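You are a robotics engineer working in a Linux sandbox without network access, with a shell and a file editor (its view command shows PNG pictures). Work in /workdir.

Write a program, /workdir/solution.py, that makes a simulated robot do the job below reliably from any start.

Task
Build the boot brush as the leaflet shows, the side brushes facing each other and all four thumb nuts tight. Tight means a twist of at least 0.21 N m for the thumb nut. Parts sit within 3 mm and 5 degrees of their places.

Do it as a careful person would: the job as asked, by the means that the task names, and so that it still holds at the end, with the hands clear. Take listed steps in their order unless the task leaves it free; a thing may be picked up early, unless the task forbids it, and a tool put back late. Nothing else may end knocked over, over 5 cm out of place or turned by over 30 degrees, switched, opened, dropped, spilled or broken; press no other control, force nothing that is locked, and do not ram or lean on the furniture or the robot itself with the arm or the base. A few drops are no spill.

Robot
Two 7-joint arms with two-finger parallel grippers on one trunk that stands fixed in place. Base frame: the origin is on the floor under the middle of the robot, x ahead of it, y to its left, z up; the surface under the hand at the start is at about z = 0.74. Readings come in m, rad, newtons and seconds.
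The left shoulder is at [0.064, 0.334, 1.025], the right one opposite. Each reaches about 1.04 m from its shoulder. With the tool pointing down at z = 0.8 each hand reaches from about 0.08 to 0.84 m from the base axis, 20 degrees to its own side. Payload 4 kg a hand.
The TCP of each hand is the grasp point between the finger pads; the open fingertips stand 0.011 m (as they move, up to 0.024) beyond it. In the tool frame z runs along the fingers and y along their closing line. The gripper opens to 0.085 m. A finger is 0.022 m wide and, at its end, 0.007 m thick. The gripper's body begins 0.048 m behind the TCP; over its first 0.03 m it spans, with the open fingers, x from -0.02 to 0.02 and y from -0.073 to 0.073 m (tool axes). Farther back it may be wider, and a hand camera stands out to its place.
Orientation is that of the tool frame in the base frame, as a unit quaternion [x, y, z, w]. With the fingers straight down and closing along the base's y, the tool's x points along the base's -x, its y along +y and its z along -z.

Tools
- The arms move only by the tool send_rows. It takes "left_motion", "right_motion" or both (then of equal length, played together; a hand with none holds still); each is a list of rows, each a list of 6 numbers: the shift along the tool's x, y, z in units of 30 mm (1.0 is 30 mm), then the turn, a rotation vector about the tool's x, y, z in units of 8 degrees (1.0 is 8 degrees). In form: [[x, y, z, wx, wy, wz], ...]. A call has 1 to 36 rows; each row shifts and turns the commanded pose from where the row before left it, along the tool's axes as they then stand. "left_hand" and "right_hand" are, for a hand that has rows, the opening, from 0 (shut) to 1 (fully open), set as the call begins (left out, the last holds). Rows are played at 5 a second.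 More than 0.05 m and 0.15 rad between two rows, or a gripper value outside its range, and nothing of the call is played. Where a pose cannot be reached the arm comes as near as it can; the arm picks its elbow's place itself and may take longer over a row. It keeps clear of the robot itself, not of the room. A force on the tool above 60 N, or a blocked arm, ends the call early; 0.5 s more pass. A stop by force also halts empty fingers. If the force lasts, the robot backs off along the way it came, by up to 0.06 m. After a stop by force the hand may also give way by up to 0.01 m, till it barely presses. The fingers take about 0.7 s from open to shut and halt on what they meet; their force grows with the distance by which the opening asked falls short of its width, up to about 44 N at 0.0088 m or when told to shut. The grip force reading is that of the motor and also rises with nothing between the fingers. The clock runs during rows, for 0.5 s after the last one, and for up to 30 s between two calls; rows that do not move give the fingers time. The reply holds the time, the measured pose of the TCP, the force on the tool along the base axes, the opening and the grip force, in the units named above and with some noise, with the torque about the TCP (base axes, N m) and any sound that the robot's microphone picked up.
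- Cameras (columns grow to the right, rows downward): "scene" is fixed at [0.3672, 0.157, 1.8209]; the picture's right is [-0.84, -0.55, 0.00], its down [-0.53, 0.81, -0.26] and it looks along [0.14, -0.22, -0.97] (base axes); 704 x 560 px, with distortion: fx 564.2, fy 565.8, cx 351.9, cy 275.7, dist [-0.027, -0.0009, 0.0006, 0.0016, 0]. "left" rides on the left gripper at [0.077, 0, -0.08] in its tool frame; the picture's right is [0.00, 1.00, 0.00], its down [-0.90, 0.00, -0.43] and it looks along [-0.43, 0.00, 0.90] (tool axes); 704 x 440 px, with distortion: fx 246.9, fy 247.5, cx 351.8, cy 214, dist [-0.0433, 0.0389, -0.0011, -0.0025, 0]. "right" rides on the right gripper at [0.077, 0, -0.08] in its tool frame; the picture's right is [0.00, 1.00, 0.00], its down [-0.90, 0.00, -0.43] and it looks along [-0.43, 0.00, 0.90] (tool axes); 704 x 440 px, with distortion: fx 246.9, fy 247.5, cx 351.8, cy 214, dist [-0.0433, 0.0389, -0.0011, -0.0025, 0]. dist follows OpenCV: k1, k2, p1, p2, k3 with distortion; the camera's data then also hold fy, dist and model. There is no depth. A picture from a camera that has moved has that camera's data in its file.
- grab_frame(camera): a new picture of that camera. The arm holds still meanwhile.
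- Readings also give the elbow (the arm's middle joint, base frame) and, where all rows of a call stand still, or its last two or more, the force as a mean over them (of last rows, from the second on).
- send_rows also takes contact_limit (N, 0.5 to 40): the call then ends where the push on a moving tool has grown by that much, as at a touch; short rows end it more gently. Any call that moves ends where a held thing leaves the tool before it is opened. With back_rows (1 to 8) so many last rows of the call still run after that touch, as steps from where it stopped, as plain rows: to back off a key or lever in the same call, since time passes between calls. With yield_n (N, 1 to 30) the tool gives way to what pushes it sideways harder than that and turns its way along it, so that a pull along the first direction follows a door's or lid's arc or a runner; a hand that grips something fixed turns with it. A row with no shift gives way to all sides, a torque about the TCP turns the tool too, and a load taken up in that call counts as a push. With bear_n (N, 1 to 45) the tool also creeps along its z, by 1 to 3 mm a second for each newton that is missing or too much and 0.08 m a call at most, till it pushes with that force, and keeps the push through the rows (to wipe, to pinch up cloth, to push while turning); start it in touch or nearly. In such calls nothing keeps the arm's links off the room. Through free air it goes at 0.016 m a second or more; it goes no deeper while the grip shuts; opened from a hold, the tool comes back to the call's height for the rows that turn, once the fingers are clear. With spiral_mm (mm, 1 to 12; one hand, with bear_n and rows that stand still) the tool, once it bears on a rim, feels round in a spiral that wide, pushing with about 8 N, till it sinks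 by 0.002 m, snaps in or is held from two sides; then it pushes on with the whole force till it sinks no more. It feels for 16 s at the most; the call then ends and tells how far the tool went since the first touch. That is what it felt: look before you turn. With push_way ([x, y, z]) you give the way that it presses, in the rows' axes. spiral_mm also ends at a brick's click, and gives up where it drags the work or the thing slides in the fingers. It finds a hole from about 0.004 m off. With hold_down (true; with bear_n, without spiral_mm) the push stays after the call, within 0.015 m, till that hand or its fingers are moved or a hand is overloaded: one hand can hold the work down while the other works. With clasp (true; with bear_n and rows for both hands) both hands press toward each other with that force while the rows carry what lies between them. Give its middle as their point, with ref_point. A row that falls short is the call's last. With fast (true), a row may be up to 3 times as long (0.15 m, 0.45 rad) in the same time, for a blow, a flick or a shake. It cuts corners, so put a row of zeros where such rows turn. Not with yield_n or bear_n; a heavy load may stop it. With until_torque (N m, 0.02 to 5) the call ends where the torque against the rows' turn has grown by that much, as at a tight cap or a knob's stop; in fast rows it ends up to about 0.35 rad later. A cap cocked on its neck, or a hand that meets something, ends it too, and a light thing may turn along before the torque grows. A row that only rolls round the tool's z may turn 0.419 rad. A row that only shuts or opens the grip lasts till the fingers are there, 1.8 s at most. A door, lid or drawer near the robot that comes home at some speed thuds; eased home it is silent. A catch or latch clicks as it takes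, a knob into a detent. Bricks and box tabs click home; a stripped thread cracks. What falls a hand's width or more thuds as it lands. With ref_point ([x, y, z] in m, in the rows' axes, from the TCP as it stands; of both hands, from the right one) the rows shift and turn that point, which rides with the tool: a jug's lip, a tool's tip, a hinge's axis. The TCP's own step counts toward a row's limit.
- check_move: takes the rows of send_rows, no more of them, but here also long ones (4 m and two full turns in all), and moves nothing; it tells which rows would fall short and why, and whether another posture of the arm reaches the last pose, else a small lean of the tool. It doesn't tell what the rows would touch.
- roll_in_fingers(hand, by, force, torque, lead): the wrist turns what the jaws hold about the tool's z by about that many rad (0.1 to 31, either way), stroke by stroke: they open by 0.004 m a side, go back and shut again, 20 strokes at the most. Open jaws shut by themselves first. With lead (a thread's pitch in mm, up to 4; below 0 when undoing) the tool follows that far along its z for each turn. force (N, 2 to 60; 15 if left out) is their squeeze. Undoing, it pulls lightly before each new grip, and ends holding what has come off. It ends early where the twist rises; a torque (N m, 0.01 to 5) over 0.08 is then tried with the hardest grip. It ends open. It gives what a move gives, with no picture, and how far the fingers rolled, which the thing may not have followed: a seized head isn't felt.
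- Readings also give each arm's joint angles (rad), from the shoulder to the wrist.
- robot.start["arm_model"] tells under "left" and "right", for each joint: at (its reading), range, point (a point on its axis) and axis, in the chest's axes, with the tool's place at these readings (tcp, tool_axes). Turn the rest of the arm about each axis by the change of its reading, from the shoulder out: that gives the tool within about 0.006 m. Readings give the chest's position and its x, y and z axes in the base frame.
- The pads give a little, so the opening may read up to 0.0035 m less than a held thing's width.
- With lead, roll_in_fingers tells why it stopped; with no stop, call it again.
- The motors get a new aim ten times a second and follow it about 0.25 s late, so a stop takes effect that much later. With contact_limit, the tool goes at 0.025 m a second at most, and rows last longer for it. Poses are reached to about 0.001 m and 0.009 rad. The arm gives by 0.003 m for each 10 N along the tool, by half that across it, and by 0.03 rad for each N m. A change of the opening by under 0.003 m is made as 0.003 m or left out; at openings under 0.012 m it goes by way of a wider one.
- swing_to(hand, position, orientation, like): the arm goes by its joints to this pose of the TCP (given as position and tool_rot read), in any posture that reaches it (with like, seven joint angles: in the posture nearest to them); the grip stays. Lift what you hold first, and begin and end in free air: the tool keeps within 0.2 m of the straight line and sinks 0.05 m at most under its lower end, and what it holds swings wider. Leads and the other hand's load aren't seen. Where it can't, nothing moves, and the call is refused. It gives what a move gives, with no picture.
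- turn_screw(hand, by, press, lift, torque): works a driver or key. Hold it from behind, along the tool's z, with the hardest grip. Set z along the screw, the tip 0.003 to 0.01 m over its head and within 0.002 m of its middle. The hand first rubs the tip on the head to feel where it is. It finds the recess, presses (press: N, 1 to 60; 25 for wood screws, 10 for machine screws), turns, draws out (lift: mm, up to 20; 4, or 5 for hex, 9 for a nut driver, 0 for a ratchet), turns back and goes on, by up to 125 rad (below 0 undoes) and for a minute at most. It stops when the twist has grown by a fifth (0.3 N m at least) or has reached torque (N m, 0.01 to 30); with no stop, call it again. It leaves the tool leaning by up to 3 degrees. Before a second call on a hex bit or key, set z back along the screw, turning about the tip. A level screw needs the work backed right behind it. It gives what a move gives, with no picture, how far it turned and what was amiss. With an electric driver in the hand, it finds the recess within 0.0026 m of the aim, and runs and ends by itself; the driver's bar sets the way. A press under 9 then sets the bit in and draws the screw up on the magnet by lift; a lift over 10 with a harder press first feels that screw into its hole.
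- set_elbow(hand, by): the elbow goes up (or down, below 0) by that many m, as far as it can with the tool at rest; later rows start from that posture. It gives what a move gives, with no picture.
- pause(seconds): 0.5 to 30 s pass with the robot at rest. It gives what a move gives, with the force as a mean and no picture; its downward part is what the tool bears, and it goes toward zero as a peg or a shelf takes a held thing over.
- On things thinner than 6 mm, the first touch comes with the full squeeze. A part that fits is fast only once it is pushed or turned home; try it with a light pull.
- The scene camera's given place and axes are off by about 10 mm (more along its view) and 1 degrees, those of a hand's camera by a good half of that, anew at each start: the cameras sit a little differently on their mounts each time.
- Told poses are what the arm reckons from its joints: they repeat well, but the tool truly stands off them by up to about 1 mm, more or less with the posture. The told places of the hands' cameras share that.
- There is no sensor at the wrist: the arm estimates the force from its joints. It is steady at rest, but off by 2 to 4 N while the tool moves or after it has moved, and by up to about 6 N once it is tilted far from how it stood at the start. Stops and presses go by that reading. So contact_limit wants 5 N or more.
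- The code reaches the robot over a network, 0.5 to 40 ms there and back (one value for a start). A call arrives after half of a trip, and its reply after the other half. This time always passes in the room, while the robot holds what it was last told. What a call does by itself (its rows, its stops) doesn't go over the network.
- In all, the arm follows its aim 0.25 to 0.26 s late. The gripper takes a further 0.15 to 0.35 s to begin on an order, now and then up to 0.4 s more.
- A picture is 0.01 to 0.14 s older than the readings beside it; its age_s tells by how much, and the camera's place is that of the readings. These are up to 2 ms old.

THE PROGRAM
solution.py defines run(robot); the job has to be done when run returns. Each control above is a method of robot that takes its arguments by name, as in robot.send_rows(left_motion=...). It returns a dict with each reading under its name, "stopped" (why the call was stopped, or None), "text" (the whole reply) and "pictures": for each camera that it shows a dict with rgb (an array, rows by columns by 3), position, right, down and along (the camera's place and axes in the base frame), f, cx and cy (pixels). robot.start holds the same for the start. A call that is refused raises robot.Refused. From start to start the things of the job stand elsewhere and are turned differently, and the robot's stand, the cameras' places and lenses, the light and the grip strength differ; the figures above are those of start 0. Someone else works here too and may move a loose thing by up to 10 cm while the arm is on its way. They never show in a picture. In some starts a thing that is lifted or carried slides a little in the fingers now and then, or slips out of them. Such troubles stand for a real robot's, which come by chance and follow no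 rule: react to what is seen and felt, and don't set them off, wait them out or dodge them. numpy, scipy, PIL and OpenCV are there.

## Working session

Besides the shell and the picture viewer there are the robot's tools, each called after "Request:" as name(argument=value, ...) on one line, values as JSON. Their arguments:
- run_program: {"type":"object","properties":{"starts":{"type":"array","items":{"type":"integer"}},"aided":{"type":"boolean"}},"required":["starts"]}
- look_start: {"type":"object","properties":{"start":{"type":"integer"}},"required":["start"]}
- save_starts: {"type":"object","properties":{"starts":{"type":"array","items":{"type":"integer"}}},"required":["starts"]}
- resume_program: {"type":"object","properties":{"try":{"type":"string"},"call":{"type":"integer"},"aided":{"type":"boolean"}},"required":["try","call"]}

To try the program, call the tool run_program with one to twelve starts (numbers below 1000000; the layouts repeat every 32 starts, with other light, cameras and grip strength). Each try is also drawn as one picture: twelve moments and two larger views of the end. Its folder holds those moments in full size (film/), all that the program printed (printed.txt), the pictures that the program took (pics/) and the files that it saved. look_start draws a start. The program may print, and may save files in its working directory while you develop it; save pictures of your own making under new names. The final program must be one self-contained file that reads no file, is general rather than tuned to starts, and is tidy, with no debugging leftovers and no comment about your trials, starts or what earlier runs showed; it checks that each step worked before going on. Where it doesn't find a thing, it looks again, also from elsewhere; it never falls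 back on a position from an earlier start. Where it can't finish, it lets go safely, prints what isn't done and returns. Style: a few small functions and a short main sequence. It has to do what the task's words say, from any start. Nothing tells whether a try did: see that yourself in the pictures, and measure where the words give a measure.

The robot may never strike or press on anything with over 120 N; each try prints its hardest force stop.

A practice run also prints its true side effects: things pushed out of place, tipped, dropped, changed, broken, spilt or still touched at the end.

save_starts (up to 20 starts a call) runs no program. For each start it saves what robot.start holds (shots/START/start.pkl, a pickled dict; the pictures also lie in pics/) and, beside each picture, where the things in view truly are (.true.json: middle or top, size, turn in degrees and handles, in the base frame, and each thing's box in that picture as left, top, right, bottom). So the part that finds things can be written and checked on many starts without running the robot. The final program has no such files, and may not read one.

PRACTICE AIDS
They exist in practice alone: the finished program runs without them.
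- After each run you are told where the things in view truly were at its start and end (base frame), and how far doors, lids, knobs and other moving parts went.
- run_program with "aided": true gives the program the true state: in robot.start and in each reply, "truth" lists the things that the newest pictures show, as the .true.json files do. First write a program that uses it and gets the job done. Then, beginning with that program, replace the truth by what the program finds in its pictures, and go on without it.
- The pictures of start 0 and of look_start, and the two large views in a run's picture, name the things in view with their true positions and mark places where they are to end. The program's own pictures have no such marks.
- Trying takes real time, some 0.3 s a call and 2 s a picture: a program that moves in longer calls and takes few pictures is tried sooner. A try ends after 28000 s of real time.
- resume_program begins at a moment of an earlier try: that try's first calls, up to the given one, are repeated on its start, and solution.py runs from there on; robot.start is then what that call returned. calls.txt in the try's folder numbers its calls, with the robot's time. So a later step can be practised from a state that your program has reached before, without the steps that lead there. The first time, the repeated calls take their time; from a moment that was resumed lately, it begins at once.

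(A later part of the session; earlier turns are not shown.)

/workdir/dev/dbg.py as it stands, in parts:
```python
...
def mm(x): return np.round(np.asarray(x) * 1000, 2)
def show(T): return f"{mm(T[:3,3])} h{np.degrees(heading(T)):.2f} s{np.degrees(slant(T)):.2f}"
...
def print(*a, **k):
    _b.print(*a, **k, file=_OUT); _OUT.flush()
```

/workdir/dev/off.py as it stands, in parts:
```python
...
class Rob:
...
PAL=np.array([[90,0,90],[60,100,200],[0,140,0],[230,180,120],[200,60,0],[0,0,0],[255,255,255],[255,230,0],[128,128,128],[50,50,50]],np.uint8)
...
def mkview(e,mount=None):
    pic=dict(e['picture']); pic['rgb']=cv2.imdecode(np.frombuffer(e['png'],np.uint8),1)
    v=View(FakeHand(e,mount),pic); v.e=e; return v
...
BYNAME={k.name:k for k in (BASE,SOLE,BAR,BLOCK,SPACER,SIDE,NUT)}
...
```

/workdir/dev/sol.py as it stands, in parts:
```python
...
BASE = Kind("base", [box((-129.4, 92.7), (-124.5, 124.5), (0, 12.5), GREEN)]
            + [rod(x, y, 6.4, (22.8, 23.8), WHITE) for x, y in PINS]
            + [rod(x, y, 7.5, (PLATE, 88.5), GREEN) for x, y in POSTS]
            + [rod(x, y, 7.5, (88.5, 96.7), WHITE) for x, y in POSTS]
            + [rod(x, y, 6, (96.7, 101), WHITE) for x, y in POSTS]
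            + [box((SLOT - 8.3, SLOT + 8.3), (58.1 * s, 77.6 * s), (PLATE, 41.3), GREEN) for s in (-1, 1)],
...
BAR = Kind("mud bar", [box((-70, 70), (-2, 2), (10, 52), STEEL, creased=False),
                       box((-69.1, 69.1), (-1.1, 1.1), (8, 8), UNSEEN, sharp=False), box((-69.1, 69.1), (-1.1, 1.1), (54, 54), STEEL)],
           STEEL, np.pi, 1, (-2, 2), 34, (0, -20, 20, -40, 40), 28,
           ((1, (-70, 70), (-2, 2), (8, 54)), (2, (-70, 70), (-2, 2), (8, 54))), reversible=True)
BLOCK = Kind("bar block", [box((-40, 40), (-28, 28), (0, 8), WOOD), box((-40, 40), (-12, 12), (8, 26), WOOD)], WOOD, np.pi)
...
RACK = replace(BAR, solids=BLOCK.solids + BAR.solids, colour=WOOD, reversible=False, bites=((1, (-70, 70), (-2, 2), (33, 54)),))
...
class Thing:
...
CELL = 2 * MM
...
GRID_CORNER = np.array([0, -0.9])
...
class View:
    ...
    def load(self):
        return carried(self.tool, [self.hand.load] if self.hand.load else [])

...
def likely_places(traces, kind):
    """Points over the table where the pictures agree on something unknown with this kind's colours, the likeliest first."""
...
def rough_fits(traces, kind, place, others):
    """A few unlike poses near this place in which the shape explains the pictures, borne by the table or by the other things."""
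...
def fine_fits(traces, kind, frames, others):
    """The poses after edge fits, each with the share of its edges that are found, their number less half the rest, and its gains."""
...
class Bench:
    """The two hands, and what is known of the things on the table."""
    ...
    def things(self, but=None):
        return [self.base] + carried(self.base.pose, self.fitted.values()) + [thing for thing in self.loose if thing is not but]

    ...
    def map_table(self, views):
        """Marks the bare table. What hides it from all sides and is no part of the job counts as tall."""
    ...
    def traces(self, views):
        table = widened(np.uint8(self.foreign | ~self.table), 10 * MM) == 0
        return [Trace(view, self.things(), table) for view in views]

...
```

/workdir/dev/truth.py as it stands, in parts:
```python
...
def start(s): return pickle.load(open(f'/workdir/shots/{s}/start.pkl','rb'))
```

```bash
cd /workdir; cat dev/off.py dev/dbg.py dev/trace.py dev/build.sh dev/ed.py; cat dev/t53.py dev/t62.py dev/t64.py
```

```text
import sys,pickle,time; sys.path.insert(0,'/workdir/dev')
import numpy as np, cv2
from sol import *
import sol
from mont import mont
from truth import things as true_things, start
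np.set_printoptions(precision=4, suppress=True, linewidth=200)
class Rob:
    def __init__(s,st): s.start=st
def overlay(view,things,sc=2,others=True,gr=False,win=None):
    im=cv2.resize(view.rgb.astype(np.uint8),None,fx=sc,fy=sc,interpolation=cv2.INTER_CUBIC)
    if gr:
        cs=cv2.findContours(cv2.resize((view.without(margin=0)==0).astype(np.uint8),None,fx=sc,fy=sc,interpolation=cv2.INTER_NEAREST),cv2.RETR_LIST,cv2.CHAIN_APPROX_NONE)[0]; cv2.drawContours(im,cs,-1,(255,255,0),1)
    for t in things:
        e,p,n=edges_in_sight(view,t.kind,t.pose,[o for o in things if o is not t] if others else [])
        for q in p: cv2.circle(im,tuple((((q+.5)*sc-.5)*16).astype(int)),12 if sc<4 else 20,(255,0,0),-1,cv2.LINE_AA,4)
    if win is not None:
        c,r=win; x,y=((np.array(c)+.5)*sc).astype(int); r=np.broadcast_to(r,2)
        im=cv2.warpAffine(im,np.float32([[1,0,r[0]-x],[0,1,r[1]-y]]),(int(2*r[0]),int(2*r[1])))
    return im
PAL=np.array([[90,0,90],[60,100,200],[0,140,0],[230,180,120],[200,60,0],[0,0,0],[255,255,255],[255,230,0],[128,128,128],[50,50,50]],np.uint8)
class FakeHand(Hand):
    def __init__(s,e,mount=None):
        s.side=e['side']; s.reading=e['reading']; s.mount=e['mount'] if mount is None else mount; s.sign=1 if s.side=='left' else -1
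        s.shoulder=np.array([0.064,0.334*s.sign,1.025]); s.load=None
def load(run):
    import glob
    d=glob.glob(f'/workdir/runs/{int(run):03d}_*')[0] if str(run).isdigit() else run
    L=pickle.load(open(d+'/views.pkl','rb')); V=[]
    return L
def mkview(e,mount=None):
    pic=dict(e['picture']); pic['rgb']=cv2.imdecode(np.frombuffer(e['png'],np.uint8),1)
    v=View(FakeHand(e,mount),pic); v.e=e; return v
def mm(x): return np.round(np.asarray(x) * 1000, 2)
def show(T): return f"{mm(T[:3,3])} h{np.degrees(heading(T)):.2f} s{np.degrees(slant(T)):.2f}"
def delta(A, B):
    D = inv(A) @ B
    return f"{mm(D[:3,3])} {np.round(np.degrees(turn_of(D)),2)}"
KINDS={'boot brush base':BASE,'sole brush':SOLE,'mud bar':BAR,'post spacer':SPACER,'side brush':SIDE,'thumb nut':NUT,'bar block':BLOCK}
def from_truth(t):
    k=KINDS[t['name']]; yaw=np.radians(t['yaw']+{BASE:90,SIDE:-90,BLOCK:90}.get(k,0)); f=spin(yaw)
    f[:2,3]=np.array(t['centre'][:2])-apply(f,k.middle)[:2]; f[2,3]=t['foot_top_z'][0]-(.008 if k is BAR else 0); return Thing(k,k.resting(np.array(t['centre']),yaw,-6) if k is SIDE and t['tilt']==6 else f)
def layout(s):
    th=[from_truth(t) for t in true_things(s) if t['name'] in KINDS and t['name']!='bar block']
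    th+=[Thing(BLOCK,t.pose) for t in th if t.kind is BAR]
    return th
BYNAME={k.name:k for k in (BASE,SOLE,BAR,BLOCK,SPACER,SIDE,NUT)}
import glob
def views_of(d):
    L=pickle.load(open(d+'/views.pkl','rb')); M={e['side']:e['final_mount'] for e in L if 'final_mount' in e}
    return [mkview(e,M.get(e['side'])) for e in L]
def survey_dirs(): return sorted(glob.glob('/workdir/runs/019*')+glob.glob('/workdir/runs/020*'))
def racked(s):
    th=layout(s%32)
    return [Thing(RACK,t.pose) if t.kind is BLOCK else t for t in th if t.kind is not BAR]
def err(kind,a,b):
    d=norm((apply(a,kind.middle)-apply(b,kind.middle))[:2])*1000
    r=abs(wrap((heading(a)-heading(b))*2*np.pi/kind.period))*kind.period/2/np.pi/DEG if kind.period else 0
    return d,r
def view_of(d,k):
    L=pickle.load(open(d+'/views.pkl','rb')); M={e['side']:e['final_mount'] for e in L if 'final_mount' in e}
    return mkview(L[k],M.get(L[k]['side']))
def true_of(e,kind):
    n={'spacer':'post spacer','base':'boot brush base'}.get(kind.name,kind.name)
    return [t for t in e['truth'] if t['name']==n]
def true_thing(e,kind,near):
    t=min(true_of(e,kind),key=lambda t:norm(np.array(t['centre'])-near)); k=BAR if kind is RACK else kind
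    f=spin(np.radians(t['yaw']+{BASE:90,SIDE:-90,BLOCK:90}.get(k,0))); f[:3,3]=np.array(t['centre'])-apply(f,k.middle); return Thing(kind,f),t
# ---- development harness (not part of the final program)
import pickle, time as _time, traceback as _tb
np.set_printoptions(precision=4, suppress=True, linewidth=200)
_LOG = []
_NOTE = {}
_view_init = View.__init__
def _logged(self, hand, picture, *a, **k):
    _view_init(self, hand, picture, *a, **k)
    import sys
    fr = sys._getframe(1); names = []
    while fr and len(names) < 4:
        names.append(fr.f_code.co_name); fr = fr.f_back
    self.index = len(_LOG)
    _LOG.append(dict(side=hand.side, reading={k: v for k, v in hand.reading.items() if k not in ('pictures', 'arm_model', 'text', 'truth')},
                     picture={k: v for k, v in picture.items() if k != 'rgb'}, png=cv2.imencode('.webp', picture['rgb'], [cv2.IMWRITE_WEBP_QUALITY, 101])[1].tobytes(),
                     mount=hand.mount.copy(), where='<'.join(names), note=dict(_NOTE), truth=_NOTE.get('truth')))
View.__init__ = _logged
def dump():
    pickle.dump(_LOG, open('views.pkl', 'wb'))
def mm(x): return np.round(np.asarray(x) * 1000, 2)
def show(T): return f"{mm(T[:3,3])} h{np.degrees(heading(T)):.2f} s{np.degrees(slant(T)):.2f}"
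def delta(A, B):
    D = inv(A) @ B
    return f"{mm(D[:3,3])} {np.round(np.degrees(turn_of(D)),2)}"
import builtins as _b
_OUT = open('log.txt', 'w')
def print(*a, **k):
    _b.print(*a, **k, file=_OUT); _OUT.flush()
# ---- development tracing
import functools as _ft
class _Proxy:
    def __init__(s, robot): s._r=robot; s.start=robot.start; s.Refused=robot.Refused; s.n=0
    def __getattr__(s, name):
        f=getattr(s._r, name)
        def call(**k):
            r=f(**k); s.n+=1
            if name!='check_move' and 'time' in r: _NOTE['time']=r['time']
            if r.get('truth') is not None and name=='grab_frame': _NOTE['truth']=r['truth']
            if name in ('grab_frame','check_move','pause'): return r
            side='left' if ('left_motion' in k or k.get('hand')=='left') else 'right'
            opts={a:(round(b,3) if isinstance(b,float) else b) for a,b in k.items() if not a.endswith('_motion') and a not in ('push_way','position','orientation','like','hand')}
            print(f"    #{s.n} t{r['time']:.0f} {side[0]} {name if name!='send_rows' else len(k[side+'_motion'])} {opts or ''} p{np.round(np.array(r[side+'_position'])*1000,1)} w{r[side+'_width']*1000:.1f} F{np.round(r[side+'_force'],1)}", ('STOP '+r['stopped'][:60]) if r['stopped'] else '', r.get('sound') or '', r.get('fingers rolled',''), r[side+'_joint angles'] if name=='swing_to' else '', [x for x in r['text'].split('\n') if 'ound' in x and 'round' not in x] or '')
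            return r
        return call
_TN={'sole brush':'sole brush','mud bar':'mud bar','spacer':'post spacer','side brush':'side brush','thumb nut':'thumb nut','base':'boot brush base','bar block':'bar block'}
def _true(thing):
    c=[t for t in (_NOTE.get('truth') or []) if t['name']==_TN[thing.kind.name]]
    if not c: return 'no truth'
    m=apply(thing.pose,(BAR if thing.kind is RACK else thing.kind).middle)
    t=min(c,key=lambda t:norm(np.array(t['centre'])-m))
    return f"true-est {mm(np.array(t['centre'])-m)} yaw {t.get('yaw')} tilt {t.get('tilt')}"
def _wrap(name, before=None, after=None, owner=None):
    space=globals()
    f=getattr(owner,name) if owner else space[name]
    @_ft.wraps(f)
    def g(*a,**k):
        t0=_time.process_time()
        b=before(*a,**k) if before else None
        try: r=f(*a,**k)
        except Setback as e:
            print(f"  {name} SETBACK {e}"); raise
        except Exception:
            print("Error", _tb.format_exc()); raise
        if after: print(f"  {name} [v{len(_LOG)-1} cpu{_time.process_time()-t0:.1f}]", after(r,b,*a,**k))
        return r
    setattr(owner,name,g) if owner else space.__setitem__(name,g)
def _plan(p): return f"{p.hand.side} {p.part.kind.name} at {show(p.part.pose)} lean {np.degrees(leaning(p.grip)):.0f}/{np.degrees(leaning(p.pick)):.0f} off {mm(p.grip[:3,3])} w{p.width*1000:.0f}+{p.gap*1000:.0f} goal {show(p.goal) if p.goal is not None else None} cost {p.cost:.2f}"
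_fit_edges=fit_edges
def fit_edges(*a,**k):
    r=_fit_edges(*a,**k); _NOTE['edges']=round(float(r[1]),2); _FIT[0]=r[0]; return r
_FIT=[None]
def _things(b): return ''.join(f"\n      {t.kind.name} {show(t.pose)}" for t in [b.base]+b.loose)
def _state(bench): return dict(base=bench.base.pose.copy(),fitted={n:(t.kind.name,t.pose) for n,t in bench.fitted.items()},loose=[('rack' if t.kind is RACK else t.kind.name,t.pose) for t in bench.loose],strays=[(t.kind.name,t.pose) for t in bench.strays])
_wrap('survey',after=lambda r,b,s:_things(s)+f" missing {[k.name for k in s.missing()]} foreign {s.foreign.sum()}",owner=Bench)
_wrap('calibrate',after=lambda r,b,s,h:f"{h.side} {delta(CAMERA,h.mount)} base {show(s.base.pose)}",owner=Bench)
_wrap('place_base',before=lambda s,v:s.base and s.base.pose,after=lambda r,b,s,v:f"{r} edges {_NOTE.get('near')} {delta(b,s.base.pose) if b is not None else ''}",owner=Bench)
_wrap('observe',before=lambda s,v:[(t,t.pose) for t in s.loose],after=lambda r,b,s,v:f"{len(s.loose)}"+''.join(f" GONE {t.kind.name} {show(p)}" for t,p in b if t not in s.loose)+''.join(f" NEW {t.kind.name} {show(t.pose)}" for t in s.loose if t not in [x for x,_ in b])+''.join(f" MOVED {t.kind.name} {delta(p,t.pose)}" for t,p in b if norm(t.pose[:3,3]-p[:3,3])>.005),owner=Bench)
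def _td(s,stray,place):
    print("  track_down",stray.kind.name,show(stray.pose),'at',mm(place)); _NOTE['track']=dict(_state(s),kind=stray.kind.name,pose=stray.pose,place=place,first=len(_LOG))
    return len(s.fitted)
_wrap('track_down',before=_td,after=lambda r,b,s,stray,place:f"{r} fitted {b}->{len(s.fitted)}",owner=Bench)
_wrap('locate',after=lambda r,b,traces,kind,*a:None if r is None else f"{kind.name} {show(r)} foot {Thing(kind,r).foot*1000:.1f} upright {Thing(kind,r).upright} "+_true(Thing(kind,r)))
_wrap('choose_plan',after=lambda r,b,*a:_plan(r))
_wrap('approach',after=lambda r,b,*a:_plan(r)+' '+_true(r.part))
_B=[None]
_binit=Bench.__init__
def _bi(s,robot): _binit(s,robot); _B[0]=s
Bench.__init__=_bi
_look=Hand.look
def _lk(h):
    v=_look(h); b=_B[0]
    if b and b.base: _LOG[v.index]['state']=_state(b)
    if h.load: _LOG[v.index]['load']=(h.load.kind.name,h.load.pose.copy())
    return v
Hand.look=_lk
def _sh(view,part,spread,others):
    _LOG[view.index]['shows']=dict(_state(_B[0]),kind='rack' if part.kind is RACK else part.kind.name,pose=part.pose)
_wrap('seen_at',before=_sh,after=lambda r,b,view,part,spread,others:f"{r is not None} {part.kind.name} edges {_NOTE['edges']} {delta(part.pose,_FIT[0])} "+_true(Thing(part.kind,_FIT[0])))
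_fn=fit_nearby
def fit_nearby(*a):
    r=_fn(*a); _NOTE['near']=round(float(r[1]),2); return r
_wrap('check_load',before=lambda v,*a:v.hand.load.pose,after=lambda r,b,v,*a:f"{v.hand.load.kind.name} slid(tool axes) {delta(np.eye(4),v.hand.load.pose@inv(b))} edges {_NOTE.get('edges')} "+_true(v.load[0]))
_wrap('refit_base',before=lambda bench,*a:bench.base.pose,after=lambda r,b,bench,view,n:f"seat moved {delta(b@SEATS[n][1],r@SEATS[n][1])} edges {_NOTE['near']} {_NOTE['edges']}")
_wrap('press_home',after=lambda r,b,hand,t:f"{r} above {(hand.pose[2,3]-t[2,3])*1000:.1f} aside {mm((inv(t)@hand.pose)[:2,3])}")
_wrap('nut_height',after=lambda r,b,bench,hand,n:f"to go {r[1]*1000:.1f} edges {_NOTE['edges']} "+_true(Thing(NUT,pose(r[0]))))
_wrap('plan_meeting',after=lambda r,b,g,t:None if r is None else f"{show(r[0])} giver {show(r[0]@inv(g.load.pose))} taker {show(r[0]@r[1])}")
_wrap('resting_pose',after=lambda r,b,bench,hand:f"{show(r)} can_stand {can_stand(hand)}")
_wrap('draw_base_near',after=lambda r,b,bench:show(bench.base.pose))
_wrap('fit_part',before=lambda b,n:print(f"== {n} {SEATS[n][0].name}{' (fitted)' if n in b.fitted else ''}"))
_wrap('recover',before=lambda b,*a:print("== recover"))
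_run=run
def run(robot):
    t0=_time.time()
    try: _run(_Proxy(robot))
    except Exception: print(_tb.format_exc()); _b.print("EXC")
    finally:
        print('END sim',_NOTE.get('time'),'real',_time.time()-t0); dump()
#!/bin/bash
# usage: build.sh [extra files appended]
cd /workdir; cat dev/src/[0-9]*.py > dev/sol.py; cat dev/sol.py "$@" > solution.py; python3 -c "import ast;ast.parse(open('solution.py').read())"
def sub(f,a,b,n=1):
    p='/workdir/dev/src/'+f; s=open(p).read(); assert s.count(a)>=1,(f,a); assert n==0 or s.count(a)==n,(f,a,s.count(a)); open(p,'w').write(s.replace(a,b))
def between(f,a,b,new):
    p='/workdir/dev/src/'+f; s=open(p).read(); i=s.index(a); j=s.index(b,i) if b else len(s); open(p,'w').write(s[:i]+new+s[j:])
from t51 import *
R=pickle.load(open('/tmp/fallres.pkl','rb'))
def one(c):
    nm=c['name']; b=bench_of(c); kind=BYNAME[c['fall']['kind']]; th=Thing(kind,R[nm]); b.loose.append(th); t0=time.time()
    b.fitted={n:t for n,t in b.fitted.items()}
    o=f"{nm} {kind.name[:6]} at {th.middle[:2].round(2)} foot{th.foot*1000:.0f} s{slant(th.pose)/DEG:.0f}: "
    if th.upright: return None
    room=Room(b.heights(but=th)); p=cheapest(plan_for(h,th,room) for h in b.hands)
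    if not p: return o+'NO PLAN'
    o+=f"{p.hand.side[0]} w{p.width*1000:.0f} gap{p.gap*1000:.0f} lean{leaning(p.pick)/DEG:.0f} tilt{np.degrees(np.arcsin(abs(p.pick[2,1]))):.0f} tip{mm(apply(p.grip,(0,0,fingertip(p.width)))).round()} c{p.cost:.1f} t{time.time()-t0:.0f} "
    fake_take(b,p)
    try: o+=fake_stand(b,p.hand)
    except Setback as e: o+=f'FAIL {e}'
    return o+f" t{time.time()-t0:.0f}"
if __name__=='__main__':
    for r in Pool(2).imap(one,[c for c in C if c["name"] in R and (len(sys.argv)<2 or c["fall"]["kind"][:2] in sys.argv[1:])]):
        if r: print(r,flush=True)
from t51 import *
def job(cs):
    res=[]; strays=[]
    for c in cs:
        t0=time.time(); b=bench_of(c); b.loose+=strays; kind=BYNAME[c['fall']['kind']]; views=[mkview(e) for e in c['es']]
        tr=b.traces(views); fr=locate(tr,kind,[c['fall']['pose']],b.things())
        name={'spacer':'post spacer'}.get(kind.name,kind.name); ts=[t for t in c['strays'] if t['name']==name]
        if fr is None: print(c['name'],kind.name,'NONE',[(t['centre'],t['tilt']) for t in ts],flush=True); continue
        th=Thing(kind,fr); m=th.middle; t=min(ts,key=lambda t:norm(np.array(t['centre'])-m),default=None)
        def stats(tr,fr):
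            g=[x.gain(kind,fr)*1e6 for x in tr]; e=fit_edges(views,kind,fr,np.full(6,1e-5),None,b.things(),(1.5,))[1]
            return f"gain {np.round(g)} edges {e:.2f}"
        out=f"{c['name']} {kind.name[:6]} foot{th.foot*1000:.0f} err {mm(np.array(t['centre'])-m).round(1) if t else None} tilt {t and t['tilt']} s{slant(fr)/DEG:.0f} {stats(tr,fr)} t{time.time()-t0:.0f}"
        strays.append(th); res.append((c['name'],fr)); b.loose.append(th)
        tr=b.traces(views); f2=locate(tr,kind,[c['fall']['pose']],b.things())
        print(out,'' if f2 is None else f"\n      FALSE {show(f2)} {stats(tr,f2)}",flush=True)
    return res
if __name__=='__main__':
    G={}
    for c in C:
        if len(sys.argv)<2 or c['name'][:3] in sys.argv[1:]: G.setdefault(c['name'][:3],[]).append(c)
    R=sum(Pool(2).map(job,list(G.values()),1),[])
    if len(sys.argv)<2: pickle.dump(dict(R),open('/tmp/fallres.pkl','wb'))
from off import *
d='/workdir/runs/030_start346'
ims=[cv2.resize(view_of(d,k).rgb.astype(np.uint8),None,fx=.75,fy=.75,interpolation=cv2.INTER_AREA) for k in (35,36,37,38)]
d='/workdir/runs/030_start340'
ims+=[cv2.resize(view_of(d,k).rgb.astype(np.uint8),None,fx=.75,fy=.75,interpolation=cv2.INTER_AREA) for k in (1,3)]
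cv2.imwrite('/tmp/a.png',np.vstack([np.hstack(ims[i:i+3]) for i in range(0,len(ims),3)])[...,::-1])
# leaflet plane from matched features
vs=[view_of(d,k) for k in range(16)]
sift=cv2.SIFT_create(3000); F=[sift.detectAndCompute(cv2.cvtColor(v.rgb.astype(np.uint8),cv2.COLOR_RGB2GRAY),None) for v in vs]
P=[]
for a in range(16):
  for b in range(a):
    ea,eb=vs[a].camera[:3,3],vs[b].camera[:3,3]
    if norm(ea-eb)<0.08: continue
    for m,n in cv2.BFMatcher().knnMatch(F[a][1],F[b][1],k=2):
        if m.distance<0.7*n.distance:
            ra=unit(vs[a].on_level([F[a][0][m.queryIdx].pt],0.5)[0]-ea); rb=unit(vs[b].on_level([F[b][0][m.trainIdx].pt],0.5)[0]-eb)
            t=np.linalg.lstsq(np.c_[ra,-rb],eb-ea,rcond=None)[0]; pa,pb=ea+t[0]*ra,eb+t[1]*rb
            if norm(pa-pb)<0.001 and t.min()>0.05 and pa[0]>0.76 and abs(pa[1])<0.2 and pa[0]<1.05: P.append(pa)
P=np.array(P); print(len(P))
for x in np.arange(0.76,1.06,0.02):
    q=P[(P[:,0]>=x)&(P[:,0]<x+0.02)]
    if len(q): print('%.2f'%x,len(q),np.round(np.percentile(q[:,2],[10,50,90]),3))
```

```bash
cd /workdir; ls runs | tail -40; cat dev/t28.py; tail -60 runs/030_start345/log.txt | cut -c1-220
```

```text
024_start256
024_start257
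024_start258
024_start259
024_start260
024_start261
024_start262
024_start263
024_start264
024_start269
024_start278
024_start280
025_start256
026_start256
027_start256
028_start289
028_start296
028_start297
028_start298
028_start299
028_start300
028_start302
028_start303
028_start304
028_start305
028_start310
028_start312
029_start298
030_start338
030_start339
030_start340
030_start341
030_start343
030_start345
030_start346
030_start347
030_start348
030_start349
030_start350
030_start351
from off import *
from multiprocessing import Pool
def bench_at(s):
    b=Bench(Rob(start(s%32))); base,loose,b.table,b.foreign=pickle.load(open(f'/tmp/B{s}.pkl','rb'))
    b.base=Thing(BASE,base); b.loose=[Thing(RACK if n=='mud bar' else BYNAME[n],p) for n,p in loose]; return b
def setpose(h,T):
    h.reading=dict(h.reading); h.reading[h.side+'_position']=T[:3,3]; h.reading[h.side+'_tool_rot']=Rotation.from_matrix(T[:3,:3]).as_quat()
def fake_take(b,p):
    part=b.lift_out(p.part); h=p.hand; setpose(h,p.pick); h.reading[h.side+'_width']=p.width; h.load=Thing(part.kind,inv(p.grip)); return part
def fake_stand(b,h):
    out=''; t=b.other(h)
    m=None if can_stand(h) else plan_meeting(h,t)
    if m:
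        fr,g=m; out+=f"[meet leans {slant(fr@inv(h.load.pose)@DOWN)/DEG:.0f},{slant(fr@g@DOWN)/DEG:.0f} z{fr[2,3]:.2f} grip{mm(g[:3,3]).round()} {slant(g@DOWN)/DEG:.0f}]"
        t.load=Thing(h.load.kind,inv(g)); h.load=None; h=t; setpose(h,fr@g); h.reading[h.side+'_width']=h.load.kind.width
    f=resting_pose(b,h)
    b.loose.append(Thing(h.load.kind,f)); h.load=None; return out+f"->{f[:2,3].round(2)} s{slant(f)/DEG:.0f}"
def one(s):
    b=bench_at(s); out=f'{s%32} {s}:'
    if not seats_in_reach(b.hands,b.base.pose):
        sh=shift_for_base(b); out+=f' drag{mm(sh).round()}'; b.base.pose=pose(sh)@b.base.pose
    for n,(kind,seat) in enumerate(SEATS):
        for k in range(3):
            t0=time.time()
            try: 
                p=choose_plan(b,kind,seat)
                out+=f" {kind.name[:2]}{p.hand.side[0]}{np.degrees(slant(p.grip@DOWN)):.0f}"
                fake_take(b,p)
                if p.goal is None: out+='*'+fake_stand(b,p.hand)
            except Setback as e: out+=f' FAIL({e})'; break
            out+=(f'({time.time()-t0:.0f}s)' if time.time()-t0>3 else '')
            if p.goal is not None: b.fitted[n]=Thing(kind,seat); p.hand.load=None; break
    return out
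if __name__=='__main__':
    S={}
    for d in sorted(glob.glob('/tmp/B*.pkl')): S[int(d[6:-4])%32]=int(d[6:-4])
    for r in Pool(2).imap(one,[S[k] for k in sorted(S)]): print(r,flush=True)
== recover
    #151 t322 l 2  p[518.6  47.  959.8] w85.1 F[-1.8 -0.4 -0.5]     
    #152 t323 l 2 {'left_hand': 1.0} p[518.9  46.1 940. ] w85.1 F[-0.7 -0.2  1.2]     
  place_base [v51 cpu0.7] True edges 0.83 [0.01 0.2  0.  ] [0.   0.   0.01]
== 2 sole brush
  choose_plan SETBACK no sole brush is found that a hand can take
  fit_part SETBACK no sole brush is found that a hand can take
Setback: no sole brush is found that a hand can take.
== recover
    #154 t325 l 2  p[518.9  45.8 960.2] w85.1 F[-0.4  0.1  0.9]     
    #155 t326 l 2 {'left_hand': 1.0} p[518.8  46.4 939.6] w85.1 F[-0.8  0.7  0.4]     
  place_base [v52 cpu0.6] True edges 0.83 [-0.15 -0.2   0.  ] [ 0.    0.   -0.02]
== 2 sole brush
  choose_plan SETBACK no sole brush is found that a hand can take
  fit_part SETBACK no sole brush is found that a hand can take
Setback: no sole brush is found that a hand can take.
== recover
    #157 t328 l 2  p[519.2  46.7 960.1] w85.1 F[-0.2 -0.3 -0.8]     
    #158 t329 l 2 {'left_hand': 1.0} p[518.8  46.6 939.4] w85.1 F[ 0.7 -0.3 -0.6]     
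  place_base [v53 cpu0.6] True edges 0.82 [0.15 0.06 0.  ] [0.   0.   0.02]
== 2 sole brush
  choose_plan SETBACK no sole brush is found that a hand can take
  fit_part SETBACK no sole brush is found that a hand can take
Setback: no sole brush is found that a hand can take.
== recover
    #160 t330 l 2  p[518.4  45.8 959.6] w85.1 F[-0.6  0.1 -0.7]     
    #161 t331 l 2 {'left_hand': 1.0} p[519.   46.8 940.5] w85.1 F[ 0.6  0.8 -0.4]     
  place_base [v54 cpu0.6] True edges 0.84 [0.1  0.19 0.  ] [ 0.    0.   -0.04]
== 2 sole brush
  choose_plan SETBACK no sole brush is found that a hand can take
  fit_part SETBACK no sole brush is found that a hand can take
Setback: no sole brush is found that a hand can take.
== recover
    #163 t333 l 2  p[519.5  46.8 960.6] w85.1 F[ 0.4 -0.9  0.5]     
    #164 t334 l 2 {'left_hand': 1.0} p[518.2  46.5 939.3] w85.1 F[ 1.1 -0.4 -0.3]     
  place_base [v55 cpu0.7] True edges 0.82 [-0.11 -0.16  0.  ] [0.   0.   0.02]
== 2 sole brush
  choose_plan SETBACK no sole brush is found that a hand can take
  fit_part SETBACK no sole brush is found that a hand can take
Setback: no sole brush is found that a hand can take.
== recover
    #166 t336 l 2  p[518.2  46.7 960.3] w85.1 F[-0.3  0.4 -0.9]     
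    #167 t337 l 2 {'left_hand': 1.0} p[518.7  46.2 939.4] w85.1 F[-0.5  0.9  0.6]     
  place_base [v56 cpu0.6] True edges 0.83 [-0.1   0.07  0.  ] [0.   0.   0.01]
== 2 sole brush
  choose_plan SETBACK no sole brush is found that a hand can take
  fit_part SETBACK no sole brush is found that a hand can take
Setback: no sole brush is found that a hand can take.
== recover
    #169 t339 l 2  p[518.5  46.3 959.7] w85.1 F[-0.5 -0.1 -0.6]     
    #170 t340 l 2 {'left_hand': 1.0} p[519.1  46.9 939.7] w85.1 F[-1.6 -1.  -0.9]     
  place_base [v57 cpu0.7] True edges 0.82 [-0.1  -0.05  0.  ] [ 0.    0.   -0.03]
== 2 sole brush
  choose_plan SETBACK no sole brush is found that a hand can take
  fit_part SETBACK no sole brush is found that a hand can take
Setback: no sole brush is found that a hand can take.
    #172 t342 l 2  p[519.4  46.5 959.8] w85.1 F[-0.5  0.  -0.6]     
    #173 t348 l 27  p[ 479.8  530.2 1050. ] w85.1 F[-0.6 -0.4 -0.4]     
Not fitted or not tight: sole brush, mud bar, spacer, spacer, spacer, spacer, side brush, side brush, thumb nut, thumb nut, thumb nut, thumb nut.
END sim 347.5 real 473.4136097431183
```

```bash
cd /workdir; ls -la /tmp/a.png /tmp/B*.pkl | head -5; cat dev/t51.py; grep -n -v "^    #" runs/030_start345/log.txt | sed -n 18,80p | cut -c1-230
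```

```text
-rw-r--r-- 1 agent agent 1262790 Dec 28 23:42 /tmp/B10.pkl
-rw-r--r-- 1 agent agent 1262790 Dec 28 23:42 /tmp/B101.pkl
-rw-r--r-- 1 agent agent 1262790 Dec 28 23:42 /tmp/B102.pkl
-rw-r--r-- 1 agent agent 1262790 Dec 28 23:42 /tmp/B103.pkl
-rw-r--r-- 1 agent agent 1262790 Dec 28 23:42 /tmp/B104.pkl
from t28 import *
C=pickle.load(open('/tmp/falls.pkl','rb'))
@lru_cache
def MAPS(st):
    import os
    fn=f'/tmp/maps{st}.npz'
    if not os.path.exists(fn):
        d=glob.glob(f'/workdir/runs/02[23]_start{st}')[0]; L=pickle.load(open(d+'/views.pkl','rb'))
        M={e['side']:e['mount'] for e in L}
        vs=[mkview(e,M[e['side']]) for e in L if 'survey' in e['where'] or 'calibrate' in e['where'] or 'views_from' in e['where']][:16]
        b=Bench(Rob(start(int(st)%32))); th=racked(int(st)); b.base=[t for t in th if t.kind is BASE][0]; b.loose=[t for t in th if t.kind is not BASE]
        b.map_table(vs); np.savez(fn,table=b.table,foreign=b.foreign)
    z=np.load(fn); return z['table'],z['foreign']
def bench_of(c):
    f=c['fall']; st=c['name'][:3]; b=Bench(Rob(start(int(st)%32))); b.table,b.foreign=MAPS(st); b.base=Thing(BASE,f['base'])
    b.fitted={n:Thing(BYNAME[k],p) for n,(k,p) in enumerate(f['fitted'])}; b.loose=[Thing(RACK if k=='mud bar' else BYNAME[k],p) for k,p in f['loose']]
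    return b
def job(cs):
    res=[]; strays=[]
    for c in cs:
        t0=time.time(); b=bench_of(c); b.loose+=strays; kind=BYNAME[c['fall']['kind']]; views=[mkview(e) for e in c['es']]
        fr=locate(b.traces(views),kind,[c['fall']['pose']],b.things())
        name={'spacer':'post spacer'}.get(kind.name,kind.name); ts=[t for t in c['strays'] if t['name']==name]
        if fr is None: print(c['name'],kind.name,'NONE',[(t['centre'],t['tilt']) for t in ts],flush=True); continue
        th=Thing(kind,fr); m=th.middle; t=min(ts,key=lambda t:norm(np.array(t['centre'])-m),default=None)
        print(c['name'],kind.name[:6],len(views),f"foot{th.foot*1000:.0f}",'err',mm(np.array(t['centre'])-m).round(1) if t else None,'tilt',t and t['tilt'],f"s{slant(fr)/DEG:.0f} t{time.time()-t0:.0f}",flush=True)
        strays.append(th); res.append((c['name'],fr))
    return res
if __name__=='__main__':
    G={}
    for c in C:
        if len(sys.argv)<2 or c['name'][:3] in sys.argv[1:]: G.setdefault(c['name'][:3],[]).append(c)
    R=sum(Pool(2).map(job,list(G.values()),1),[])
    if len(sys.argv)<2: pickle.dump(dict(R),open('/tmp/fallres.pkl','wb'))
38:      spacer [ 407.72 -393.72  740.  ] h0.00 s0.00
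39:      spacer [ 441.33 -299.39  740.  ] h0.00 s0.00 missing [] foreign 25929
40:  draw_base_near [v15 cpu0.1] [567.32  50.18 740.  ] h-0.03 s0.00
41:== 0 sole brush
42:  choose_plan [v15 cpu0.2] left sole brush at [453.95 421.09 740.  ] h0.49 s0.00 lean 0/0 off [-0.    0.   26.78] w36+8 goal [567.32  50.18 753.7 ] h89.97 s0.00 cost 0.14
44:  observe [v16 cpu0.2] 14
45:  seen_at [v16 cpu0.0] True sole brush edges 0.83 [ 0. -0.  0.] [0.   0.   0.01] true-est [ 2.73  0.32 -0.5 ] yaw 1.0 tilt 0
48:  observe [v17 cpu0.1] 14
49:  seen_at [v17 cpu0.0] True sole brush edges 0.83 [0.43 0.01 0.  ] [ 0.    0.   -0.08] true-est [ 0.21  0.47 -0.5 ] yaw 1.0 tilt 0
50:  approach [v17 cpu1.1] left sole brush at [456.79 419.53 740.  ] h2.05 s0.00 lean 0/0 off [-0.    0.   26.78] w36+8 goal [567.32  50.18 753.7 ] h89.97 s0.00 cost 0.05 true-est [ 0.21  0.47 -0.5 ] yaw 1.0 tilt 0
55:  fit_part SETBACK the sole brush slipped out of the fingers
56:Setback: the sole brush slipped out of the fingers.
57:== recover
60:  place_base [v18 cpu0.6] True edges 0.9 [-0.22 -0.23  0.  ] [ 0.    0.   -0.02]
61:  track_down sole brush [458.57 410.9  857.1 ] h-179.54 s0.00 at [458.57 410.9  876.6 ]
66:  locate [v22 cpu3.3] sole brush [453.31 415.67 740.  ] h2.68 s0.00 foot 0.0 upright True true-est [-0.31 -0.67 -0.5 ] yaw 3.0 tilt 0
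67:  track_down [v22 cpu4.4] True fitted 0->0
68:== 0 sole brush
69:  choose_plan [v22 cpu0.2] left sole brush at [453.31 415.67 740.  ] h2.68 s0.00 lean 0/0 off [-0.    0.   26.78] w36+8 goal [567.1   49.95 753.7 ] h89.95 s0.00 cost 0.15
71:  observe [v23 cpu0.2] 14
72:  seen_at [v23 cpu0.0] True sole brush edges 0.85 [-0.01  0.    0.  ] [-0.  0. -0.] true-est [ 0.13  0.31 -0.5 ] yaw 3.0 tilt 0
75:  observe [v24 cpu0.1] 14
76:  seen_at [v24 cpu0.0] True sole brush edges 0.68 [ 0.03 -0.04  0.  ] [-0.    0.   -0.06] true-est [ 0.05  0.44 -0.5 ] yaw 3.0 tilt 0
77:  approach [v24 cpu1.0] left sole brush at [452.95 414.56 740.  ] h3.88 s0.00 lean 0/0 off [-0.    0.   26.78] w36+8 goal [567.1   49.95 753.7 ] h89.95 s0.00 cost 0.06 true-est [ 0.05  0.44 -0.5 ] yaw 3.0 tilt 0
82:  fit_part SETBACK the sole brush slipped out of the fingers
83:Setback: the sole brush slipped out of the fingers.
84:== recover
87:  place_base [v25 cpu0.6] True edges 0.87 [ 0.01 -0.04  0.  ] [0.   0.   0.02]
88:  track_down sole brush [567.95  50.53 856.9 ] h90.16 s0.36 at [568.06  50.59 876.4 ]
93:  locate [v29 cpu3.1] sole brush [567.83  49.62 754.51] h90.11 s0.65 foot 13.9 upright False true-est [-0.98  0.55 -1.01] yaw -90.0 tilt 0
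94:  track_down [v29 cpu4.1] True fitted 0->1
95:== 0 sole brush (fitted)
96:== 1 sole brush
97:  choose_plan [v29 cpu0.8] left sole brush at [810.67 326.32 740.  ] h118.08 s0.00 lean 15/15 off [-4.34 -0.   28.81] w36+8 goal None cost 0.44
99:  observe [v30 cpu0.1] 13
100:  seen_at [v30 cpu0.0] True sole brush edges 0.7 [-0.  0.  0.] [0. 0. 0.] true-est [-1.34 -1.52 -0.5 ] yaw 118.0 tilt 0
103:  observe [v31 cpu0.1] 13
104:  seen_at [v31 cpu0.0] True sole brush edges 0.75 [0.02 0.25 0.  ] [0.   0.   0.32] true-est [ 0.48 -1.24 -0.5 ] yaw 118.0 tilt 0
105:  approach [v31 cpu0.9] left sole brush at [808.52 327.24 740.  ] h118.65 s0.00 lean 15/15 off [ 4.34  0.   28.81] w36+8 goal None cost 0.35 true-est [ 0.48 -1.24 -0.5 ] yaw 118.0 tilt 0
109:  resting_pose [v31 cpu0.1] [ 460. -180.  740.] h120.00 s0.00 can_stand True
111:  fit_part SETBACK the sole brush slipped out of the fingers
112:Setback: the sole brush slipped out of the fingers.
113:== recover
115:  place_base [v32 cpu0.6] True edges 0.88 [ 0.09 -0.02  0.  ] [0.   0.   0.01]
116:  track_down sole brush [767.98 307.67 973.71] h118.70 s0.40 at [768.06 307.78 993.21]
121:  locate [v36 cpu3.6] sole brush [823.29 341.24 758.  ] h102.60 s90.00 foot 0.0 upright False true-est [-1.32 -0.5   0.  ] yaw 103.0 tilt 93
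122:  track_down [v36 cpu4.6] True fitted 1->1
123:== 1 sole brush
124:  choose_plan [v36 cpu0.2] left sole brush at [731.45  96.74 740.  ] h107.01 s0.00 lean 35/35 off [-24.62   0.    28.79] w36+8 goal None cost 0.92
126:  observe [v37 cpu0.1] 13
127:  seen_at [v37 cpu0.0] True sole brush edges 0.84 [-0.05 -0.    0.  ] [ 0.  0. -0.] true-est [-3.03  1.26 -0.5 ] yaw -73.0 tilt 0
130:  observe [v38 cpu0.1] 13
131:  seen_at [v38 cpu0.0] True sole brush edges 0.88 [0.25 0.92 0.  ] [ 0.    0.   -1.04] true-est [-1.06 -0.1  -0.5 ] yaw -73.0 tilt 0
132:  approach [v38 cpu0.7] left sole brush at [732.06  97.1  740.  ] h107.55 s0.00 lean 35/35 off [-24.62   0.    28.79] w36+8 goal None cost 0.91 true-est [-1.06 -0.1  -0.5 ] yaw -73.0 tilt 0
136:  resting_pose [v38 cpu0.1] [460. 380. 740.] h-60.00 s0.00 can_stand True
143:  observe [v39 cpu0.2] 13
144:  seen_at [v39 cpu0.0] True sole brush edges 0.77 [ 0. -0.  0.] [ 0.  0. -0.] true-est [-1.04 -0.42 -0.5 ] yaw -60.0 tilt 0
145:== 1 sole brush
146:  choose_plan [v39 cpu0.1] left sole brush at [461.04 379.42 740.  ] h-59.97 s0.00 lean 0/0 off [-0.    0.   26.78] w36+8 goal [505.19  49.91 753.7 ] h89.98 s0.00 cost 0.33
148:  observe [v40 cpu0.1] 13
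149:  seen_at [v40 cpu0.0] True sole brush edges 0.74 [ 0.01 -0.02  0.  ] [ 0.    0.   -0.01] true-est [ 0.62  0.5  -0.5 ] yaw -60.0 tilt 0
152:  observe [v41 cpu0.1] 13
153:  seen_at [v41 cpu0.0] True sole brush edges 0.79 [ 0. -0.  0.] [0.   0.   0.01] true-est [ 0.29  0.6  -0.5 ] yaw -60.0 tilt 0
```

View /tmp/a.png

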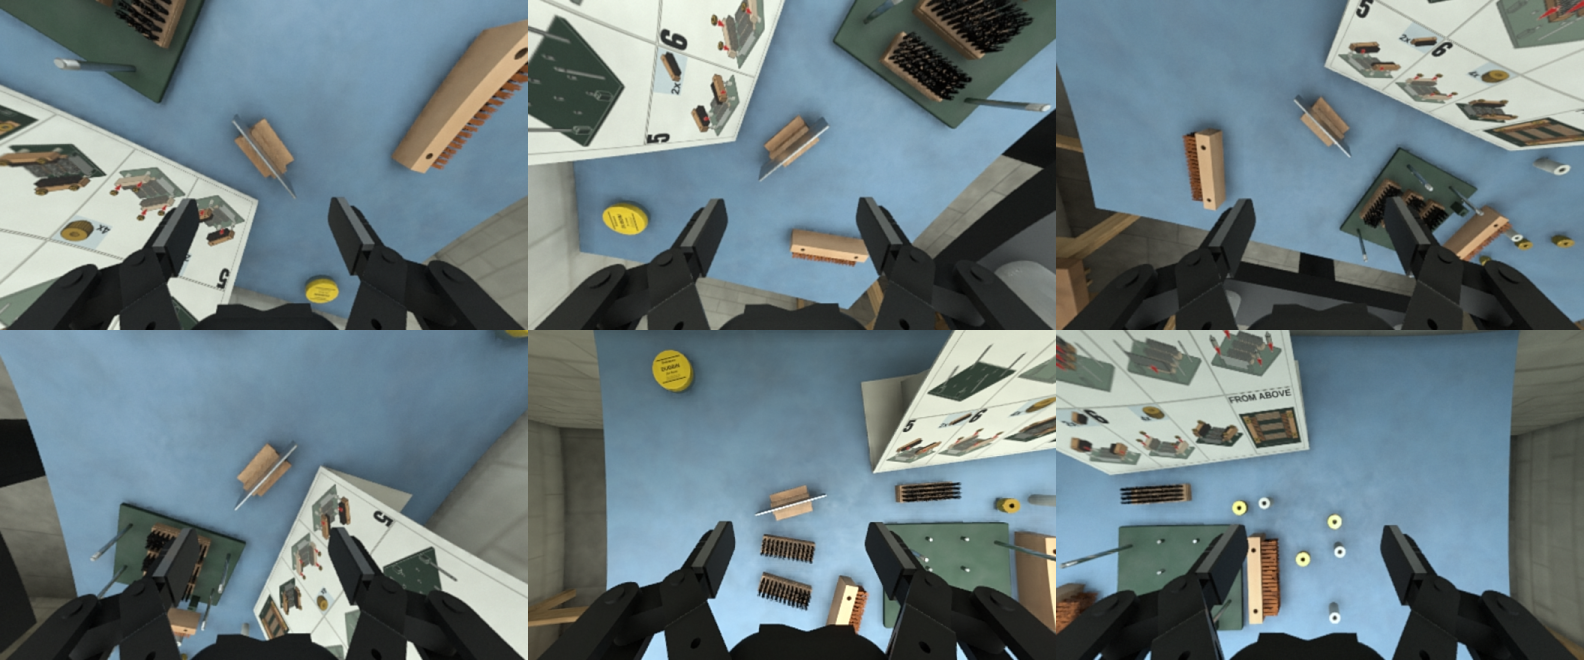

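```bash
cd /workdir/dev; bash build.sh dev/dbg.py dev/trace.py; cat > t65.py <<'E'
from t28 import *
def load_bench(d,k,key='track'):
    L=pickle.load(open(d+'/views.pkl','rb')); M={e['side']:e['mount'] for e in L}
    st=L[k]['note']['track'] if key=='track' else L[k]['state']
    b=Bench(Rob(start(int(d.split('start')[1])%32))); KN=dict(BYNAME,rack=RACK)
    s0=next(e['state'] for e in L[16:] if 'state' in e)
    b.base=Thing(BASE,L[15]['state']['base']); b.loose=[Thing(KN[n],p) for n,p in s0['loose']]
    b.map_table([mkview(e,M[e['side']]) for e in L[:16]])
    b.base=Thing(BASE,st['base']); b.loose=[Thing(KN[n],p) for n,p in st['loose']]; b.fitted={n:Thing(KN[k_],p) for n,(k_,p) in st['fitted'].items()}
    return b,L,st
if __name__=='__main__':
    d='/workdir/runs/030_start346'
    b,L,st=load_bench(d,35); views=[mkview(e) for e in L[35:39]]
    tr=b.traces(views); blk=[t for t in b.loose if t.kind is BLOCK][0]
    for f in fine_fits(tr,BAR,[blk.pose],b.things()): print(show(f[0]),f[1],f[2],np.round(np.array(f[3])*1e6), 0.4*np.prod(BAR.size[:2])*1e6)
    pl=likely_places(tr,BAR)
    for p in islice(pl,3):
        print('place',mm(p))
        for f in fine_fits(tr,BAR,rough_fits(tr,BAR,p,b.things()),b.things()): print('  ',show(f[0]),round(f[1],2),round(f[2]),np.round(np.array(f[3])*1e6))
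    ims=[np.hstack([PAL[t.colours],t.view.rgb.astype(np.uint8)]) for t in tr]
    cv2.imwrite('/tmp/a.png',np.vstack(ims)[...,::-1])
E
python3 t65.py
```

```text
[713.66 222.15 734.54] h63.02 s2.52 0.7518656716417911 336.5 [334. 423. 550. 553.] 224.00000000000003
[712.17 223.04 732.  ] h63.06 s0.00 0.702247191011236 295.50000000000006 [ -1. 208. 531. 547.] 224.00000000000003
[713.67 222.14 734.54] h63.01 s2.53 0.753731343283582 337.99999999999994 [334. 423. 550. 553.] 224.00000000000003
[712.17 223.04 732.  ] h63.06 s0.00 0.700374531835206 294.0 [ -1. 208. 537. 547.] 224.00000000000003
place [894.56 249.43 802.85]
   [917.36 230.37 795.7 ] h-1.93 s65.98 0.44 73 [-52. -13. 552. 960.]
   [917.47 230.28 795.63] h-1.88 s66.02 0.43 71 [-52. -17. 560. 983.]
   [934.3  251.63 749.53] h176.15 s25.57 0.16 -116 [-1006.  -242.  6001. 15412.]
   [931.28 253.   752.47] h178.21 s19.68 0.17 -111 [-282.    0.  194.  887.]
place [ 848.71 -158.94  762.13]
   [ 857.16 -167.72  738.22] h35.42 s69.15 0.27 -6 [    0.     0.  3283. 22613.]
   [ 856.41 -168.68  736.66] h37.81 s67.28 0.37 4 [    0.     0.  3176. 22748.]
   [ 866.36 -164.42  736.26] h2.98 s57.46 0.36 3 [    0.     0.  3769. 20661.]
   [ 866.51 -163.94  736.77] h2.68 s58.85 0.36 3 [    0.     0.  3774. 20538.]
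   [ 867.8  -163.78  734.45] h-3.85 s30.25 0.36 4 [    0.     0.  3460. 19437.]
   [ 867.91 -164.48  735.56] h-4.81 s30.39 0.34 1 [    0.     0.  3258. 18816.]
   [ 859.49 -178.28  732.66] h178.75 s20.00 0.27 -11 [   0.    0.    0. 1072.]
   [ 861.21 -178.85  733.33] h177.35 s23.28 0.26 -11 [    0.     0.  3554. 15509.]
place [725.58 252.9  790.68]
   [717.97 230.04 739.2 ] h62.92 s4.21 0.73 320 [425. 473. 481. 602.]
   [717.54 226.99 734.48] h62.94 s3.84 0.61 221 [282. 421. 579. 628.]
   [712.17 223.04 732.  ] h63.06 s0.00 0.7 296 [ -1. 208. 517. 547.]
   [753.99 206.99 808.23] h34.71 s91.00 0.23 -68 [-165.  -68.  -20.   15.]
   [751.78 206.09 811.12] h21.81 s93.78 0.26 -49 [-185.  -88.  -24.   22.]
   [737.63 262.28 818.95] h162.48 s87.95 0.33 -5 [-143.  -92.  -58.   80.]
   [736.3  263.38 819.21] h161.64 s88.64 0.32 -9 [-150.  -87.  -51.   75.]
   [721.63 267.31 822.29] h-70.87 s89.06 0.27 -43 [-231.  -15.  -12.   -2.]
   [724.73 270.13 822.35] h15.97 s89.89 0.26 -52 [-231.  -18.   -7.   -3.]
```

```bash
cd /workdir/dev; cat > t66.py <<'E'
from t65 import *
d='/workdir/runs/030_start346'
b,L,st=load_bench(d,35); M={e['side']:e['mount'] for e in L}
vs=[mkview(e,M[e['side']]) for e in L[:4]+[L[36],L[37]]]
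ims=[v.rgb.astype(np.uint8) for v in vs]
cv2.imwrite('/tmp/a.png',np.vstack([np.hstack(ims[i:i+2]) for i in range(0,len(ims),2)])[...,::-1])
print([t['name'] for t in L[3]['truth']])
idx=np.argwhere(b.foreign)*CELL+GRID_CORNER; print(idx.min(0),idx.max(0))
E
python3 t66.py
```

```text
['boot brush base', 'sole brush', 'sole brush', 'sole brush', 'mud bar', 'side brush', 'side brush', 'post spacer', 'post spacer', 'post spacer', 'post spacer', 'thumb nut', 'thumb nut', 'thumb nut', 'thumb nut', 'boot brush leaflet']
[ 0.788 -0.17 ] [1.064 0.552]
```

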